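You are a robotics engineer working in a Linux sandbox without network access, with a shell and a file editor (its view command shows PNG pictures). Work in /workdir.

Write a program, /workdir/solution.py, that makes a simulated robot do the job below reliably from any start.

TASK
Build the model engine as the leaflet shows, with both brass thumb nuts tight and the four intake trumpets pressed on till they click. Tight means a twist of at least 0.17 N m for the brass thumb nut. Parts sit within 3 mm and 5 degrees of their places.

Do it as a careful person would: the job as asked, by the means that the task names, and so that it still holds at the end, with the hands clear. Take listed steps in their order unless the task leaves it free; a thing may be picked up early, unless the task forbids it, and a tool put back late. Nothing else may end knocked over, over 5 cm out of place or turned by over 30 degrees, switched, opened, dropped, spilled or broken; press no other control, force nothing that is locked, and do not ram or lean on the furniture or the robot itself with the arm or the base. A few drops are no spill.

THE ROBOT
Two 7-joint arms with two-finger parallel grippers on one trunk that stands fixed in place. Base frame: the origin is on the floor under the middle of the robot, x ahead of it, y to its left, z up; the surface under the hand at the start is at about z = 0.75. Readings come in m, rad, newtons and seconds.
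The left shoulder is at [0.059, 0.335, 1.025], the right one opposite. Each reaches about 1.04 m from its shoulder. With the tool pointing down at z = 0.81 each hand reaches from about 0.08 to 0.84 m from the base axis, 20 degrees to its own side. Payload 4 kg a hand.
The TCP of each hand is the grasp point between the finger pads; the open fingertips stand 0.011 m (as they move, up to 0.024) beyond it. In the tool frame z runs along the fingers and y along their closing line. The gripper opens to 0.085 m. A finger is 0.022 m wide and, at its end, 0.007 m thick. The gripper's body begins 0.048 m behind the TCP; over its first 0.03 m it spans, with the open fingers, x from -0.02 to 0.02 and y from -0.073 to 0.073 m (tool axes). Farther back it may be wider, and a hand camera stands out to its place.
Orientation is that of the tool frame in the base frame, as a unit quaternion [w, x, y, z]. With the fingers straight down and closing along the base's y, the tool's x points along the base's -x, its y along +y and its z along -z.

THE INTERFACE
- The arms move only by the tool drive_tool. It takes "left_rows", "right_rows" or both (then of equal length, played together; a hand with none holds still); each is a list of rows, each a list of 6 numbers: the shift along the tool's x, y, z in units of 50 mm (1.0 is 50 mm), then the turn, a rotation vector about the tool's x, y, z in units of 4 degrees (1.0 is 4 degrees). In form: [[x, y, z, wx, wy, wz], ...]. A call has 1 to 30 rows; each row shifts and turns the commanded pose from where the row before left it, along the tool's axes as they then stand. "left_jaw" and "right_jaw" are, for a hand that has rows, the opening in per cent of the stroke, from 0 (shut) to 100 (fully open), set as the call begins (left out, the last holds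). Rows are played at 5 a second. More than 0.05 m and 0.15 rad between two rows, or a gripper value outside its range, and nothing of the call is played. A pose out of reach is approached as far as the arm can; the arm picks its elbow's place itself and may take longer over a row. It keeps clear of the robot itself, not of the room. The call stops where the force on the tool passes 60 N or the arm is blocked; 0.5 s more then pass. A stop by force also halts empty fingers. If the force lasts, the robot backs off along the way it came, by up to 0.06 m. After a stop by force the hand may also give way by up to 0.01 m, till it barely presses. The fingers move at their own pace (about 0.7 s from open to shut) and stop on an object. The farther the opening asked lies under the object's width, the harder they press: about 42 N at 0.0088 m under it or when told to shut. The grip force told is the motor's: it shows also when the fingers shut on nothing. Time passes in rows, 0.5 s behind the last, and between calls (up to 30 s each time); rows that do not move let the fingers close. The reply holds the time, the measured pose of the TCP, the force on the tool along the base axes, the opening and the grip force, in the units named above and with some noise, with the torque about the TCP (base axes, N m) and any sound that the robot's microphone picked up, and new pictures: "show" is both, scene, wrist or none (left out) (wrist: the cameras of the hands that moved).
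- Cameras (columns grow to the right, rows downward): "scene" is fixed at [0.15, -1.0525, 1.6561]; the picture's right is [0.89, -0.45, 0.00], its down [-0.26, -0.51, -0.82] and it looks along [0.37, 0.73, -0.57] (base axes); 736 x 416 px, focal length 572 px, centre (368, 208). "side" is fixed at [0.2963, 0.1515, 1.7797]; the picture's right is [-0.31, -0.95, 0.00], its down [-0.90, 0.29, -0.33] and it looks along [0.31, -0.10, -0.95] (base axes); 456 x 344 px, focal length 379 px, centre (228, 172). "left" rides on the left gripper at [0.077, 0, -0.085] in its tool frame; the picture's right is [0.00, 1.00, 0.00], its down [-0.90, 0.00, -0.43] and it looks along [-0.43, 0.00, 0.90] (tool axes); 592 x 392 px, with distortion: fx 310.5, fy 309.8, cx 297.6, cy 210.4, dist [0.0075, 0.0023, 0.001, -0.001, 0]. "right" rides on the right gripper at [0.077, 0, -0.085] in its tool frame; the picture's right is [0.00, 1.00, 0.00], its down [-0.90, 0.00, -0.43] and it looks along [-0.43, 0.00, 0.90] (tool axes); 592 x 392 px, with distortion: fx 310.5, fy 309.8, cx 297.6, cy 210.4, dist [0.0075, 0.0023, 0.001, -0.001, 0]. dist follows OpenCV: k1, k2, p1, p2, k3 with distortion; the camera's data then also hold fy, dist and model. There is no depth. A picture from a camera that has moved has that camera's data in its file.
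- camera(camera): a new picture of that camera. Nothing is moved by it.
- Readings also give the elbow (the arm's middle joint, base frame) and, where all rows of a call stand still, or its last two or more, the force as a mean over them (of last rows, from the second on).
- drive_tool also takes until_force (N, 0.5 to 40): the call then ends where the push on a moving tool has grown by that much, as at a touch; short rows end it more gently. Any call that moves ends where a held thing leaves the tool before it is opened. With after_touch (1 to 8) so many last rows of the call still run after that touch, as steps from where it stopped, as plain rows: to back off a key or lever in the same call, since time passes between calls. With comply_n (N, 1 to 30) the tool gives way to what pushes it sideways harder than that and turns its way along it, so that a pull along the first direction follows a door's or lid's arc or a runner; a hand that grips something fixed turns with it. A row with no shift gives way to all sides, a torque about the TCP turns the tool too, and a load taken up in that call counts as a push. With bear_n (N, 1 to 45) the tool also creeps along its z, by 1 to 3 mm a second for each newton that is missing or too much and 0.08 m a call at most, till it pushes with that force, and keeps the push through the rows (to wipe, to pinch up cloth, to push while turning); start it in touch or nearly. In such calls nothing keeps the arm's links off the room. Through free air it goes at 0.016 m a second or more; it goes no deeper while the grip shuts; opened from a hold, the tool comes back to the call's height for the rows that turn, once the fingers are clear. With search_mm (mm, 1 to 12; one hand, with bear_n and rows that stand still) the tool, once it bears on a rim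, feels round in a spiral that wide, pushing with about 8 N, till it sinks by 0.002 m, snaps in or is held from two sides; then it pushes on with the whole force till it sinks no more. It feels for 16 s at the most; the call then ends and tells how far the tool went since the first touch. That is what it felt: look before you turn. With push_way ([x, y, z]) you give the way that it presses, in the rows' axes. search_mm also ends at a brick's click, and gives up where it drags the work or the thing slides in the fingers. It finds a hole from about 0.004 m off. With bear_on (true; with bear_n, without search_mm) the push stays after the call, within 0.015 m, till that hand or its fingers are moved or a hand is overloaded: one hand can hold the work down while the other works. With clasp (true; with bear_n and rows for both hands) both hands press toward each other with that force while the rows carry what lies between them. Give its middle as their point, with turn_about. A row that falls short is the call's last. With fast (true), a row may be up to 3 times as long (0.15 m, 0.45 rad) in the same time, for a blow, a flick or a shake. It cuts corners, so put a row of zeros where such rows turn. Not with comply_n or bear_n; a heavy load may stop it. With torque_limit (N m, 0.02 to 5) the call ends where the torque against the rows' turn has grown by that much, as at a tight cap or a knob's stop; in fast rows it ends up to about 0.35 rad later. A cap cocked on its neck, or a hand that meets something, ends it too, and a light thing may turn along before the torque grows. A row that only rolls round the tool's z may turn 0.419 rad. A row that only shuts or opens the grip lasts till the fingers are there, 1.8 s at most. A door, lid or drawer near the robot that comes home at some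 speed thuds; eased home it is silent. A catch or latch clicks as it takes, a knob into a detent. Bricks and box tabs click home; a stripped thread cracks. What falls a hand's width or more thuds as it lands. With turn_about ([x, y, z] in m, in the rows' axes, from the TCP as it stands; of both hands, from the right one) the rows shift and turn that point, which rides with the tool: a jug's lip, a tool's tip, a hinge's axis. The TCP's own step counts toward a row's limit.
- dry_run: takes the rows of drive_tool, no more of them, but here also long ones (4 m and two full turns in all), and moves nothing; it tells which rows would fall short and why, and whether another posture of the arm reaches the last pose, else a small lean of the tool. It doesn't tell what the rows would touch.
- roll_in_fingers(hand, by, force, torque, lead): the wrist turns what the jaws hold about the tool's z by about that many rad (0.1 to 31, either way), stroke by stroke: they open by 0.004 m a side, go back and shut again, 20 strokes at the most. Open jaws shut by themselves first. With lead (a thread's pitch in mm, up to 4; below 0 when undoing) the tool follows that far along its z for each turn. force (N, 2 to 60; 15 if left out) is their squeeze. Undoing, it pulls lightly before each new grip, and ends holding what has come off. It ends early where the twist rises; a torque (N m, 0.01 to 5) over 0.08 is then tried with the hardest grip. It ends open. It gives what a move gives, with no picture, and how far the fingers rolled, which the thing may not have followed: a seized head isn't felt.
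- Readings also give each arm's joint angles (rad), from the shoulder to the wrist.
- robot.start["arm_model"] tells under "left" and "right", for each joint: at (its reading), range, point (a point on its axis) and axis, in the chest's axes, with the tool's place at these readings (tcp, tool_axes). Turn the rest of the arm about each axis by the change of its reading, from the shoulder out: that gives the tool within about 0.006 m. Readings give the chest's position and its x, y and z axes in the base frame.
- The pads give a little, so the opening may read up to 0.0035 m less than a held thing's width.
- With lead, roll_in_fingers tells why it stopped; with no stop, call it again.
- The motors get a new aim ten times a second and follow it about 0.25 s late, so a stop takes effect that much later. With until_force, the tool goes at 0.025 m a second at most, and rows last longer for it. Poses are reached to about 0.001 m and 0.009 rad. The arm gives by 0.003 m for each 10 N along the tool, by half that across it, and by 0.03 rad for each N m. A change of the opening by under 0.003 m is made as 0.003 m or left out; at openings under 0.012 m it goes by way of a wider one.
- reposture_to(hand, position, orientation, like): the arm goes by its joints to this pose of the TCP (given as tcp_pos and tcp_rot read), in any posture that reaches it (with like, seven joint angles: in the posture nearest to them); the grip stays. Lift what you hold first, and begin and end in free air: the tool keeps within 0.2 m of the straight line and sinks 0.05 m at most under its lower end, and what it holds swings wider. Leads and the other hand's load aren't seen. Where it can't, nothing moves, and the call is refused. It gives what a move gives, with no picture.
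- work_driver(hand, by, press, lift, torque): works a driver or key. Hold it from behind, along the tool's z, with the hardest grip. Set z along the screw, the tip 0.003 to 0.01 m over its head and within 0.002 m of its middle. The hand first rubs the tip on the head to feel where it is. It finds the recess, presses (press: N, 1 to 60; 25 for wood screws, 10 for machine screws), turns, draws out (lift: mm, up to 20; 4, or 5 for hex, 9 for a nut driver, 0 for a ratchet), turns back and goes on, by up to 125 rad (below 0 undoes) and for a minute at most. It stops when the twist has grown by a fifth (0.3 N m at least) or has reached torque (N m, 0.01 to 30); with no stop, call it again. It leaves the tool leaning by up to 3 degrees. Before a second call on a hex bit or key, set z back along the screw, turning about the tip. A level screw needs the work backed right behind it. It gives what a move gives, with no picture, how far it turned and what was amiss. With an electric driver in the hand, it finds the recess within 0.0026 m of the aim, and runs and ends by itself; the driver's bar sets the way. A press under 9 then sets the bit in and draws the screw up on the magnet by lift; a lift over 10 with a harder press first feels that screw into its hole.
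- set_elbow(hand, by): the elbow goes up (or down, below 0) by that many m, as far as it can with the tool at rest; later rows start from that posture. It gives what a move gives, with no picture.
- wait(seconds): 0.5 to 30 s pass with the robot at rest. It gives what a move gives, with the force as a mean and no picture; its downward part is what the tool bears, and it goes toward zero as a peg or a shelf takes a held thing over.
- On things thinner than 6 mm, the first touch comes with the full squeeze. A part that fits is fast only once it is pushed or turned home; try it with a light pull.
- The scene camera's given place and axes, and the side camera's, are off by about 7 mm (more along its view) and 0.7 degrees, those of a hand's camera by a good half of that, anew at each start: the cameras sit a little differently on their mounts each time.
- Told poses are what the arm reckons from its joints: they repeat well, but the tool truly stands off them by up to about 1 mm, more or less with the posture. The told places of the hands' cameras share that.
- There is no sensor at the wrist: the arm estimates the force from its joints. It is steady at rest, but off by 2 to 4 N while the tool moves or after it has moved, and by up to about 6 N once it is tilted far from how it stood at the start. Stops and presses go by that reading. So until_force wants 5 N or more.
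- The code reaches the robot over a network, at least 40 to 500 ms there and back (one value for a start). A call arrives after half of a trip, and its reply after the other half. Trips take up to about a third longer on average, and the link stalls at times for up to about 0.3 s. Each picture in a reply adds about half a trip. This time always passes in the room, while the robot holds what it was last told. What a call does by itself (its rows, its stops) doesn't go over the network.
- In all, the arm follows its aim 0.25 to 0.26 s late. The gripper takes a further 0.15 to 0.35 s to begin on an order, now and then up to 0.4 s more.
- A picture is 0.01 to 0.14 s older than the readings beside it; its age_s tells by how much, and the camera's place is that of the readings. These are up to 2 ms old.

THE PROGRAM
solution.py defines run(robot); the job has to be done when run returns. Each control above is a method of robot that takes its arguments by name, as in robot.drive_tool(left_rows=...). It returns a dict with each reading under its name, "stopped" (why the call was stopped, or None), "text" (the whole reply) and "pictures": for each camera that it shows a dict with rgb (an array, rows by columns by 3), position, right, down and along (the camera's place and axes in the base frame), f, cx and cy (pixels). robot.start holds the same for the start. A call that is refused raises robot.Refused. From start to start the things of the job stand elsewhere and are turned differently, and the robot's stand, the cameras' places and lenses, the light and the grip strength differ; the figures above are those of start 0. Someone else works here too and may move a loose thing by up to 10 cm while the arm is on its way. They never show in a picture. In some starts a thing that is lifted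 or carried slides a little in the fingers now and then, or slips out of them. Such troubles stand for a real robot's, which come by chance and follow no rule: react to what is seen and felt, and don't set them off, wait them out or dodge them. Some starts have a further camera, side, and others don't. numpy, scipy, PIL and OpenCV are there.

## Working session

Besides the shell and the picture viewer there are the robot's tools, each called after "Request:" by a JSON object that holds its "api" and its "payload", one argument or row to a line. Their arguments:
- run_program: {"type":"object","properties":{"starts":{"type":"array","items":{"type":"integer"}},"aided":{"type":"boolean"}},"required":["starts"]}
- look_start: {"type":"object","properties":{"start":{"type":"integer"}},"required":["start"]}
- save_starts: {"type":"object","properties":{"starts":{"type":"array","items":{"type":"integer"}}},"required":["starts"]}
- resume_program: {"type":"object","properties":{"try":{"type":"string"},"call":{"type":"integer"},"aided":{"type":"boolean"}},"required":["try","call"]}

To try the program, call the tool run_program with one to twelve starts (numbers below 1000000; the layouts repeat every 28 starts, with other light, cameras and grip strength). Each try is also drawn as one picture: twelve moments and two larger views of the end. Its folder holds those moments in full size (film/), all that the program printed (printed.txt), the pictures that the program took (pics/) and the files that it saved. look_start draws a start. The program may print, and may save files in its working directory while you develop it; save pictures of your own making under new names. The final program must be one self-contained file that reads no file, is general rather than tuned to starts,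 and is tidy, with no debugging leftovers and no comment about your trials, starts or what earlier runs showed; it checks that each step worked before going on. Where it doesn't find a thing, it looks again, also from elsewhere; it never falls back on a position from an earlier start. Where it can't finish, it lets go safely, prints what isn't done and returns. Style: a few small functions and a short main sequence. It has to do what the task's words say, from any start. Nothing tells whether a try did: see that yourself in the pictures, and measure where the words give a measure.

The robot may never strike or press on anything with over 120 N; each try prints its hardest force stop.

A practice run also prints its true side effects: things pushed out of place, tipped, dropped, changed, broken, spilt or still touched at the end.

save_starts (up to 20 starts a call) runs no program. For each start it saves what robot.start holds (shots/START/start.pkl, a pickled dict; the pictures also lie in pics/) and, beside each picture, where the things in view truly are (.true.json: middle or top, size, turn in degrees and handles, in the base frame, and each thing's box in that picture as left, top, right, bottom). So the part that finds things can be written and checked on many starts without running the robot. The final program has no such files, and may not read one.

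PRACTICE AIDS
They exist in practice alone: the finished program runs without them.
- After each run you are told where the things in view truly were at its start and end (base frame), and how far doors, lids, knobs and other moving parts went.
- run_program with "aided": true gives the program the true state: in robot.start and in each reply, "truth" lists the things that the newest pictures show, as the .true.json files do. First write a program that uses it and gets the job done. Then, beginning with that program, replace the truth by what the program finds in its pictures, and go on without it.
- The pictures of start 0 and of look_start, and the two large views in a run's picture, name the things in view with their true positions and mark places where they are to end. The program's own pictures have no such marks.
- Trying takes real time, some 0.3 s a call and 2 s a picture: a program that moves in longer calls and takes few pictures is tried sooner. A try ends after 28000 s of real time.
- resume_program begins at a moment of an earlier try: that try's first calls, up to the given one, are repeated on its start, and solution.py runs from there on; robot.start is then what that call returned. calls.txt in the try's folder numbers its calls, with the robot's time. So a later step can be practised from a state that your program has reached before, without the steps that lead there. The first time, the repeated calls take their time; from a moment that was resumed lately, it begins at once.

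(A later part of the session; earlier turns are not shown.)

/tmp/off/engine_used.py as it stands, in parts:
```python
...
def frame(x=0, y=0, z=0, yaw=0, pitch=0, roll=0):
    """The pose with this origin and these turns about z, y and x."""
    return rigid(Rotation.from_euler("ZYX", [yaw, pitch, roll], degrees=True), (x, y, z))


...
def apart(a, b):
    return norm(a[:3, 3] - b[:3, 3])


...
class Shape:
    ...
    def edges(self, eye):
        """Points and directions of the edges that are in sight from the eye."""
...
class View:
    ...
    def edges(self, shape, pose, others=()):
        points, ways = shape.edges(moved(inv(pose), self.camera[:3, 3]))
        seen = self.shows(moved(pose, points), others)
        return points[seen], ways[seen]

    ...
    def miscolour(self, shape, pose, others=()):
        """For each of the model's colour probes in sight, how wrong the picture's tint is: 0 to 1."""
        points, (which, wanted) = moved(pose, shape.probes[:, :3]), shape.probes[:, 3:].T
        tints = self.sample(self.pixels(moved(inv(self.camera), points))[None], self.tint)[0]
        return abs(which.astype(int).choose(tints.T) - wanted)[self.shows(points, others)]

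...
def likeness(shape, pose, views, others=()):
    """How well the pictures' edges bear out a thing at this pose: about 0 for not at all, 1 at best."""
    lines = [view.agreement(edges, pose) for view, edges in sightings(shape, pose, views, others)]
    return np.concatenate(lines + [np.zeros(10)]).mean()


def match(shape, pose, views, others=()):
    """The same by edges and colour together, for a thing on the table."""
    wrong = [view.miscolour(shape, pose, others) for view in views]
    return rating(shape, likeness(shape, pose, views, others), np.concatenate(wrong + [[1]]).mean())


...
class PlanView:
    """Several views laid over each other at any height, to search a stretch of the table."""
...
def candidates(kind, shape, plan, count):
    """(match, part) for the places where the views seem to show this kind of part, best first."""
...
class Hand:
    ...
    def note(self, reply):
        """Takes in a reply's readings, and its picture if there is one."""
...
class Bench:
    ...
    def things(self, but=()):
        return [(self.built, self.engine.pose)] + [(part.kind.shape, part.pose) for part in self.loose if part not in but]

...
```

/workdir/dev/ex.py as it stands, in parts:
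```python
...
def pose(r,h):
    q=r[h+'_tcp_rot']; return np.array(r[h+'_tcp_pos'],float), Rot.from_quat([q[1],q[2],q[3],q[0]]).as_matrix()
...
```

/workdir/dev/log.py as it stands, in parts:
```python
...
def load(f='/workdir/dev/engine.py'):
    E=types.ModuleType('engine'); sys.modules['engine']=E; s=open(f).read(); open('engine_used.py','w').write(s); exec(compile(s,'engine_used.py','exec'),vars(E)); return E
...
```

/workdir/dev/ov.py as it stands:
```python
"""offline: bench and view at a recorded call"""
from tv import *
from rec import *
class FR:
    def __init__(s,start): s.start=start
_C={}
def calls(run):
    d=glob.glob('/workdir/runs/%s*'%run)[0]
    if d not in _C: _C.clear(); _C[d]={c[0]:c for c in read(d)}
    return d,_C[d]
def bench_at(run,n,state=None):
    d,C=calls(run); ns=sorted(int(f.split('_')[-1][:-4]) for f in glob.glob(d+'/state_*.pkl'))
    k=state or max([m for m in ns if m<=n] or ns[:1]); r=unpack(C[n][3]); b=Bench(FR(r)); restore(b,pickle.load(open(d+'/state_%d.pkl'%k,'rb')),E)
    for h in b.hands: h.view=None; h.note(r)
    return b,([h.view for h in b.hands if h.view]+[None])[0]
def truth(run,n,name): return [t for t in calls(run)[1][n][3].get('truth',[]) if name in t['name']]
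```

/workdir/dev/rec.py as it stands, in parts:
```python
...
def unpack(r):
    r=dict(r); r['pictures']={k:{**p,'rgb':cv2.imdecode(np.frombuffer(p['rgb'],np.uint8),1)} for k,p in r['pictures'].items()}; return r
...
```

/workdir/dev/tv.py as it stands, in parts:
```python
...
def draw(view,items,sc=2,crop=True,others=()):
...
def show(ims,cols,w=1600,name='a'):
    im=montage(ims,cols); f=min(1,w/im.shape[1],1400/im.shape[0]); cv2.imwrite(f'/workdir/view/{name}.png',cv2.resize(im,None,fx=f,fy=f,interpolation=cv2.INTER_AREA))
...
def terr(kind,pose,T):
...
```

View /workdir/view/a.png

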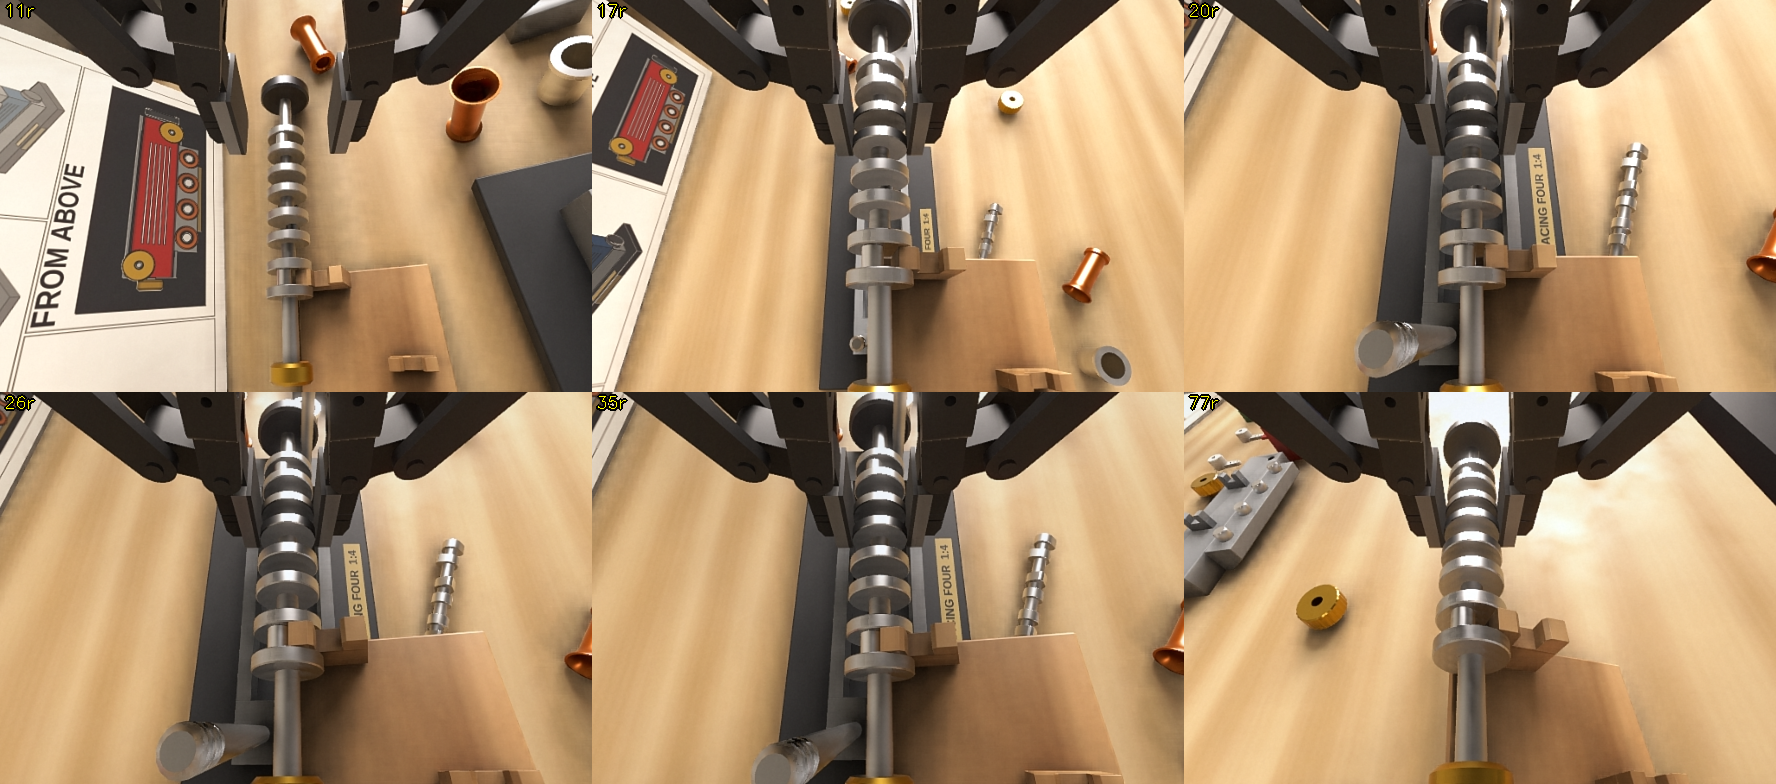

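```bash
cd /workdir/dev; cat > t1.py <<'EOF'
import json,glob,numpy as np
for s in range(28):
    T={}
    for f in glob.glob('/workdir/shots/%d/pics/*.true.json'%s):
        J=json.load(open(f)); J=J if isinstance(J,list) else J.get('things',J)
        for t in J: T[t['name']]=t
    r=T.get('wooden shaft rest')
    if s==0: print(r,T['crankshaft'])
    o=''
    for n in ('crankshaft','camshaft'):
        t=T.get(n)
        if r and t:
            d=(np.array(t['centre'])-r['centre'])*1000; a=np.radians(r['yaw']); o+=' | %s x%5.0f y%5.0f z%3.0f yaw%5.0f tilt%3.0f'%(n[:5],d[0]*np.cos(a)+d[1]*np.sin(a),-d[0]*np.sin(a)+d[1]*np.cos(a),t['centre'][2]*1000-750,t['yaw']-r['yaw'],t['tilt'])
        elif t: o+=' | %s %s %s'%(n[:5],t['centre'],t['yaw'])
    print(s,r and (r['centre'],r['yaw']),o)
EOF
python t1.py; python - <<'EOF'
import sys; sys.path.insert(0,'/workdir/dev')
from ov import *
ims=[]
for n in (11,17,77):
    b,v=bench_at('015_start3',n); im=v.image[::-1,::-1,::-1][200:392,220:480].clip(0,255).astype(np.uint8); ims.append(cv2.resize(im,None,fx=2.5,fy=2.5,interpolation=cv2.INTER_CUBIC))
show(ims,3,1800)
EOF
```

```text
None {'name': 'crankshaft', 'centre': [0.742, -0.079, 0.775], 'size': [0.177, 0.033, 0.033], 'yaw': -87.0, 'tilt': 0, 'foot_top_z': [0.758, 0.792], 'box': [28, 301, 118, 327]}
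0 None  | crank [0.742, -0.079, 0.775] -87.0 | camsh [0.755, -0.395, 0.757] -49.0
1 None  | crank [0.746, 0.11, 0.775] -82.0 | camsh [0.481, 0.194, 0.757] 151.0
2 None  | crank [0.724, 0.003, 0.775] -98.0 | camsh [0.687, 0.009, 0.769] -98.0
3 None  | crank [0.742, -0.039, 0.773] -94.0 | camsh [0.508, 0.076, 0.757] 69.0
4 None  | crank [0.747, 0.014, 0.775] -88.0 | camsh [0.714, -0.109, 0.757] -179.0
5 None  | crank [0.737, -0.08, 0.775] -90.0 | camsh [0.483, -0.075, 0.757] 61.0
6 None  | crank [0.725, -0.001, 0.775] -93.0 | camsh [0.391, -0.04, 0.757] -65.0
7 None  | crank [0.738, 0.094, 0.775] -93.0 | camsh [0.508, 0.01, 0.757] -83.0
8 None  | crank [0.726, -0.002, 0.775] -86.0 | camsh [0.684, -0.1, 0.759] -100.0
9 None  | crank [0.737, 0.062, 0.775] -90.0 | camsh [0.67, 0.123, 0.757] -84.0
10 None  | crank [0.737, 0.019, 0.775] -90.0 | camsh [0.777, -0.235, 0.757] -11.0
11 None  | crank [0.753, 0.125, 0.775] -91.0 | camsh [0.666, 0.155, 0.757] -89.0
12 None  | crank [0.744, 0.009, 0.775] -86.0 | camsh [0.684, -0.078, 0.757] -77.0
13 None  | crank [0.738, -0.061, 0.775] -94.0 | camsh [0.669, -0.105, 0.757] -90.0
14 None  | crank [0.735, 0.037, 0.775] -89.0 | camsh [0.576, 0.273, 0.757] -81.0
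15 None  | crank [0.702, -0.015, 0.775] -101.0 | camsh [0.651, 0.204, 0.757] 74.0
16 None  | crank [0.726, 0.043, 0.775] -91.0 | camsh [0.671, -0.128, 0.757] -26.0
17 None  | crank [0.787, 0.02, 0.775] -90.0 | camsh [0.736, 0.071, 0.763] 90.0
18 None  | crank [0.742, 0.038, 0.775] -86.0 | camsh [0.496, 0.073, 0.757] -111.0
19 None  | crank [0.744, 0.039, 0.775] -90.0 | camsh [0.707, 0.04, 0.769] -90.0
20 None  | crank [0.71, -0.082, 0.775] -90.0 | camsh [0.642, -0.116, 0.756] 88.0
21 None  | crank [0.744, -0.076, 0.775] -87.0 | camsh [0.501, -0.111, 0.757] -67.0
22 None  | crank [0.716, -0.128, 0.777] 91.0 | camsh [0.655, 0.093, 0.757] 142.0
23 None  | crank [0.761, -0.029, 0.764] 79.0 | camsh [0.693, 0.046, 0.769] -94.0
24 None  | crank [0.76, 0.08, 0.775] -87.0 | camsh [0.66, -0.202, 0.757] -126.0
25 None  | crank [0.732, -0.178, 0.775] -92.0 | camsh [0.695, -0.176, 0.769] -92.0
26 None  | crank [0.722, -0.099, 0.775] -106.0 | camsh [0.686, -0.088, 0.769] -106.0
27 None  | crank [0.731, 0.029, 0.775] -86.0 | camsh [0.667, -0.037, 0.756] 90.0
```

View /workdir/view/a.png

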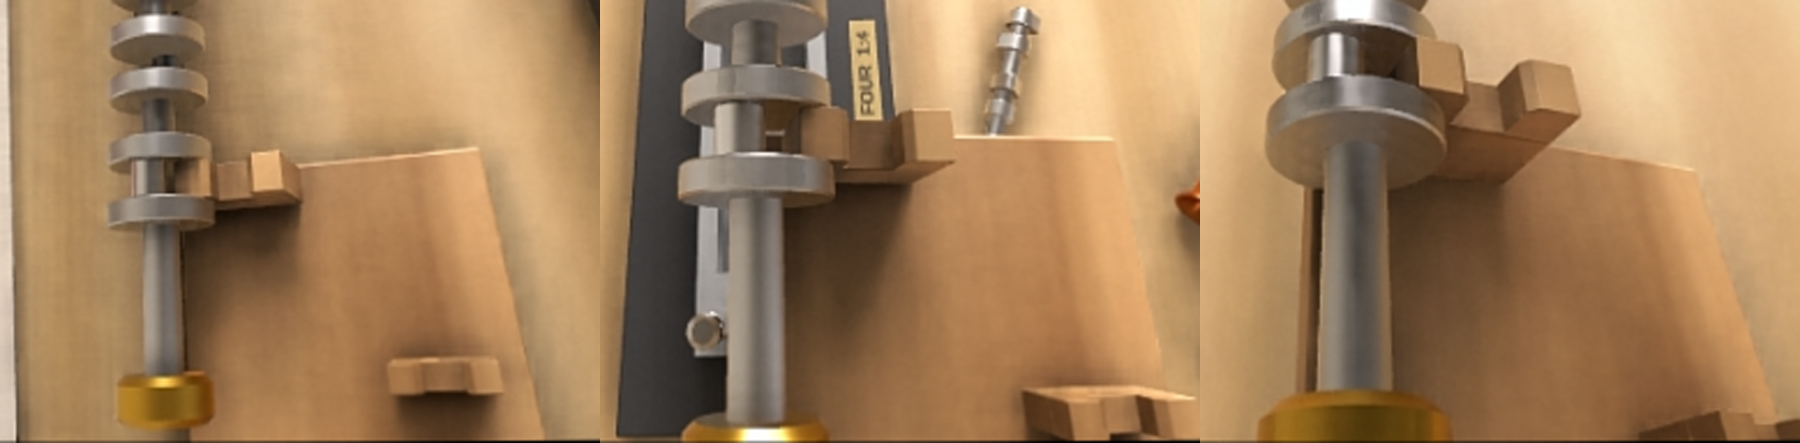

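```bash
cd /workdir/dev
grep -v "eng \|held \|lower" ../runs/015_start4/printed.txt | head -14 | cut -c1-150; cat >> ov.py <<'EOF'
def sweep_at(run,n):
    """bench (state at LOCATE call n) and the views of the sweep that ended there"""
    d,C=calls(run); b,_=bench_at(run,n,n); V=[]
    for k in [k for k in sorted(C) if 0<k<=n and len(C[k][3].get('pictures',{}))==2][-6:]:
        r=unpack(C[k][3])
        for h in b.hands: h.note(r); V.append(h.view)
    T={}
    for k in sorted(C):
        if k<=n:
            for t in C[k][3].get('truth',[]) if k>n-12 else []: T[t['name'],tuple(np.round(t['centre'],2))]=t
    return b,V,list(T.values())
EOF
cat > t1.py <<'EOF'
from ov import *
ims=[]
for run,n in (('015_start1',9),('015_start4',8)):
    b,V,T=sweep_at(run,n); print(run,b.hands[0].wood,b.hands[1].wood)
    oth=[(s,p) for (s,p),q in zip(b.things(),[b.engine]+b.loose) if q.kind in(CRANKCASE,BLOCK,COVER,HEAD,CRANKSHAFT)]
    plan=PlanView(V,BENCH,oth)
    for s,p in candidates(LINER,LINER.shape,plan,4): print('  %.2f lik %.2f'%(s,likeness(LINER.shape,p.pose,V,oth)),p.pose[:3,3],'err %.0f'%norm(terr(LINER,p.pose,T)[0]))
    for t in T:
        if 'liner' in t['name']:
            p=fit(LINER.shape,frame(*np.array(t['centre'])*1000-(0,0,14)),V,LINER.lies[0].play,oth); print(' true',p[:3,3],'%.2f lik %.2f'%(match(LINER.shape,p,V,oth),likeness(LINER.shape,p,V,oth)),np.concatenate([v.miscolour(LINER.shape,p,oth) for v in V]).mean().round(2))
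            for v in sorted(V,key=lambda v:apart(v.camera,p))[:4]:
                if len(v.edges(LINER.shape,p)[0])>9: ims.append(draw(v,[(LINER.shape,p)],3))
show(ims,10,1600)
EOF
python t1.py
```

```text
   8   14 LOCATE 38s engine [595.3 20.5 -89.9] {'block': 1, 'cover': 1, ' head': 1, 'shaft': 2, 'umpet': 4, 'liner': 4, 'b nut': 2}
  10   47 PLAN crankshaft r cost 9 from [747.1 15.1 24.0] tilt 30 -> seat tilt 0 0.2s
  11   51   spot 55/55 m 75 [2.0 -2.0 -0.9 0.0 -0.4 0.4]
  17   60   took w 23.9
  28   77   SEATED crankshaft 54/54/21 [-0.7 -0.3 0.5 -0.0 0.5 -0.1]
  30   81 PLAN cylinder block l cost 4 from [475.7 217.8 -0.1] tilt 0 -> seat tilt 0 0.1s
  31   84   spot 76/76 m 76 [0.2 -0.1 0.1 0.0 0.0 0.2]
  35   89   took w 35.9
  47  107   SEATED cylinder block 76/76/76 [-0.1 0.2 1.8 -0.1 0.3 0.2]
  48  107 PLAN cylinder liner l cost 7 from [542.7 353.6 0.0] tilt 20 -> seat tilt 20 0.5s
  49  112   spot 74/74 m 65 [-0.1 -0.2 -0.0 0.0 0.0 0.0]
  53  117   took w 23.5
  63  132   SEATED cylinder liner 72/74/76 [0.1 0.3 0.9 -0.3 0.4 -0.0]
  65  136 PLAN cylinder liner r cost 8 from [659.7 -480.0 0.0] tilt 20 -> seat tilt 20 0.6s
015_start1 [-0.54  0.2   0.34] [-0.5   0.18  0.32]
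  0.43 lik 0.60 [598.78 298.95 750.11] err 0
  0.24 lik 0.26 [ 664.14 -382.44  749.97] err 526
  0.21 lik 0.21 [ 522.42 -482.42  750.  ] err 575
  0.19 lik 0.19 [ 567.83 -480.85  750.  ] err 583
  0.18 lik 0.18 [ 567.12 -309.99  750.03] err 420
  0.17 lik 0.17 [ 549.13 -481.56  750.  ] err 580
  0.16 lik 0.16 [ 547.66 -310.2   750.04] err 414
  0.14 lik 0.14 [ 577.31 -536.28  750.01] err 639
  0.12 lik 0.12 [ 545.06 -536.61  749.99] err 633
 true [768.42 399.75 750.12] 0.30 lik 0.56 0.52
 true [737.54 246.23 750.04] 0.31 lik 0.47 0.46
 true [598.78 298.94 750.11] 0.43 lik 0.60 0.42
 true [422.02  84.02 749.99] 0.35 lik 0.64 0.52
015_start4 [-0.45  0.16  0.28] [-0.33  0.1   0.23]
  0.52 lik 0.56 [783.86 370.14 750.06] err 1
  0.42 lik 0.60 [542.74 353.6  750.03] err 1
  0.36 lik 0.43 [761.65 155.73 749.96] err 1
  0.30 lik 0.30 [ 659.7  -479.97  750.01] err 508
  0.26 lik 0.47 [480.01  -4.18 749.98] err 4
  0.26 lik 0.26 [ 567.53 -413.84  749.99] err 419
  0.25 lik 0.25 [575.55 488.06 750.  ] err 139
  0.22 lik 0.22 [ 546.68 -494.23  750.  ] err 495
  0.09 lik 0.12 [ 674.38 -479.08  750.  ] err 513
 true [542.74 353.6  750.03] 0.42 lik 0.60 0.41
 true [483.83  -2.8  749.98] 0.26 lik 0.39 0.45
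 true [783.84 370.15 750.06] 0.52 lik 0.56 0.23
 true [761.64 155.74 749.97] 0.36 lik 0.43 0.31
```

View /workdir/view/a.png

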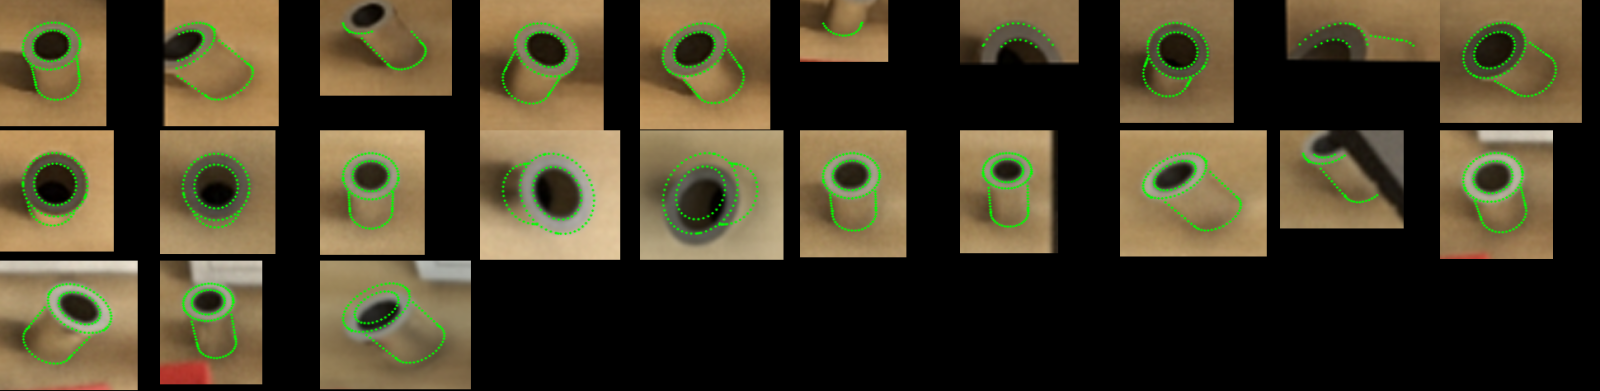

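```bash
cd /workdir; ls dev dev/src runs; wc -l dev/src/*.py
```

```text
dev:
__pycache__
build.py
cal0.pkl
e1.py
ed.py
engine.py
ex.py
fit0.py
log.py
m_2.py
m_3.py
m_4.py
m_all.py
m_case.py
mont.py
ov.py
pic.py
poses.pkl
rec.py
src
src_v1
t1.py
t_cal.py
t_chroma.py
t_clut.py
t_col.py
t_cov.py
t_dim.py
t_edge.py
t_find.py
t_leaf.py
t_off.py
t_plan.py
t_plan2.py
t_show.py
t_smoke.py
tab.py
truthtab.py
tv.py
two.sh
xp.py

dev/src:
1_shapes.py
2_vision.py
3_parts.py
4_hands.py
5_plan.py
6_shop.py
7_work.py

runs:
003_start0
004_start0
005_start0
006_start0
007_start1
007_start13
007_start15
007_start17
007_start2
007_start20
007_start23
007_start25
007_start26
007_start27
007_start3
007_start8
008_start0
009_start0
010_start0
011_start0
012_start0
013_start0
014_start0
015_start1
015_start2
015_start3
015_start4
  281 dev/src/1_shapes.py
  294 dev/src/2_vision.py
  117 dev/src/3_parts.py
  164 dev/src/4_hands.py
   86 dev/src/5_plan.py
  175 dev/src/6_shop.py
  171 dev/src/7_work.py
 1288 total
```

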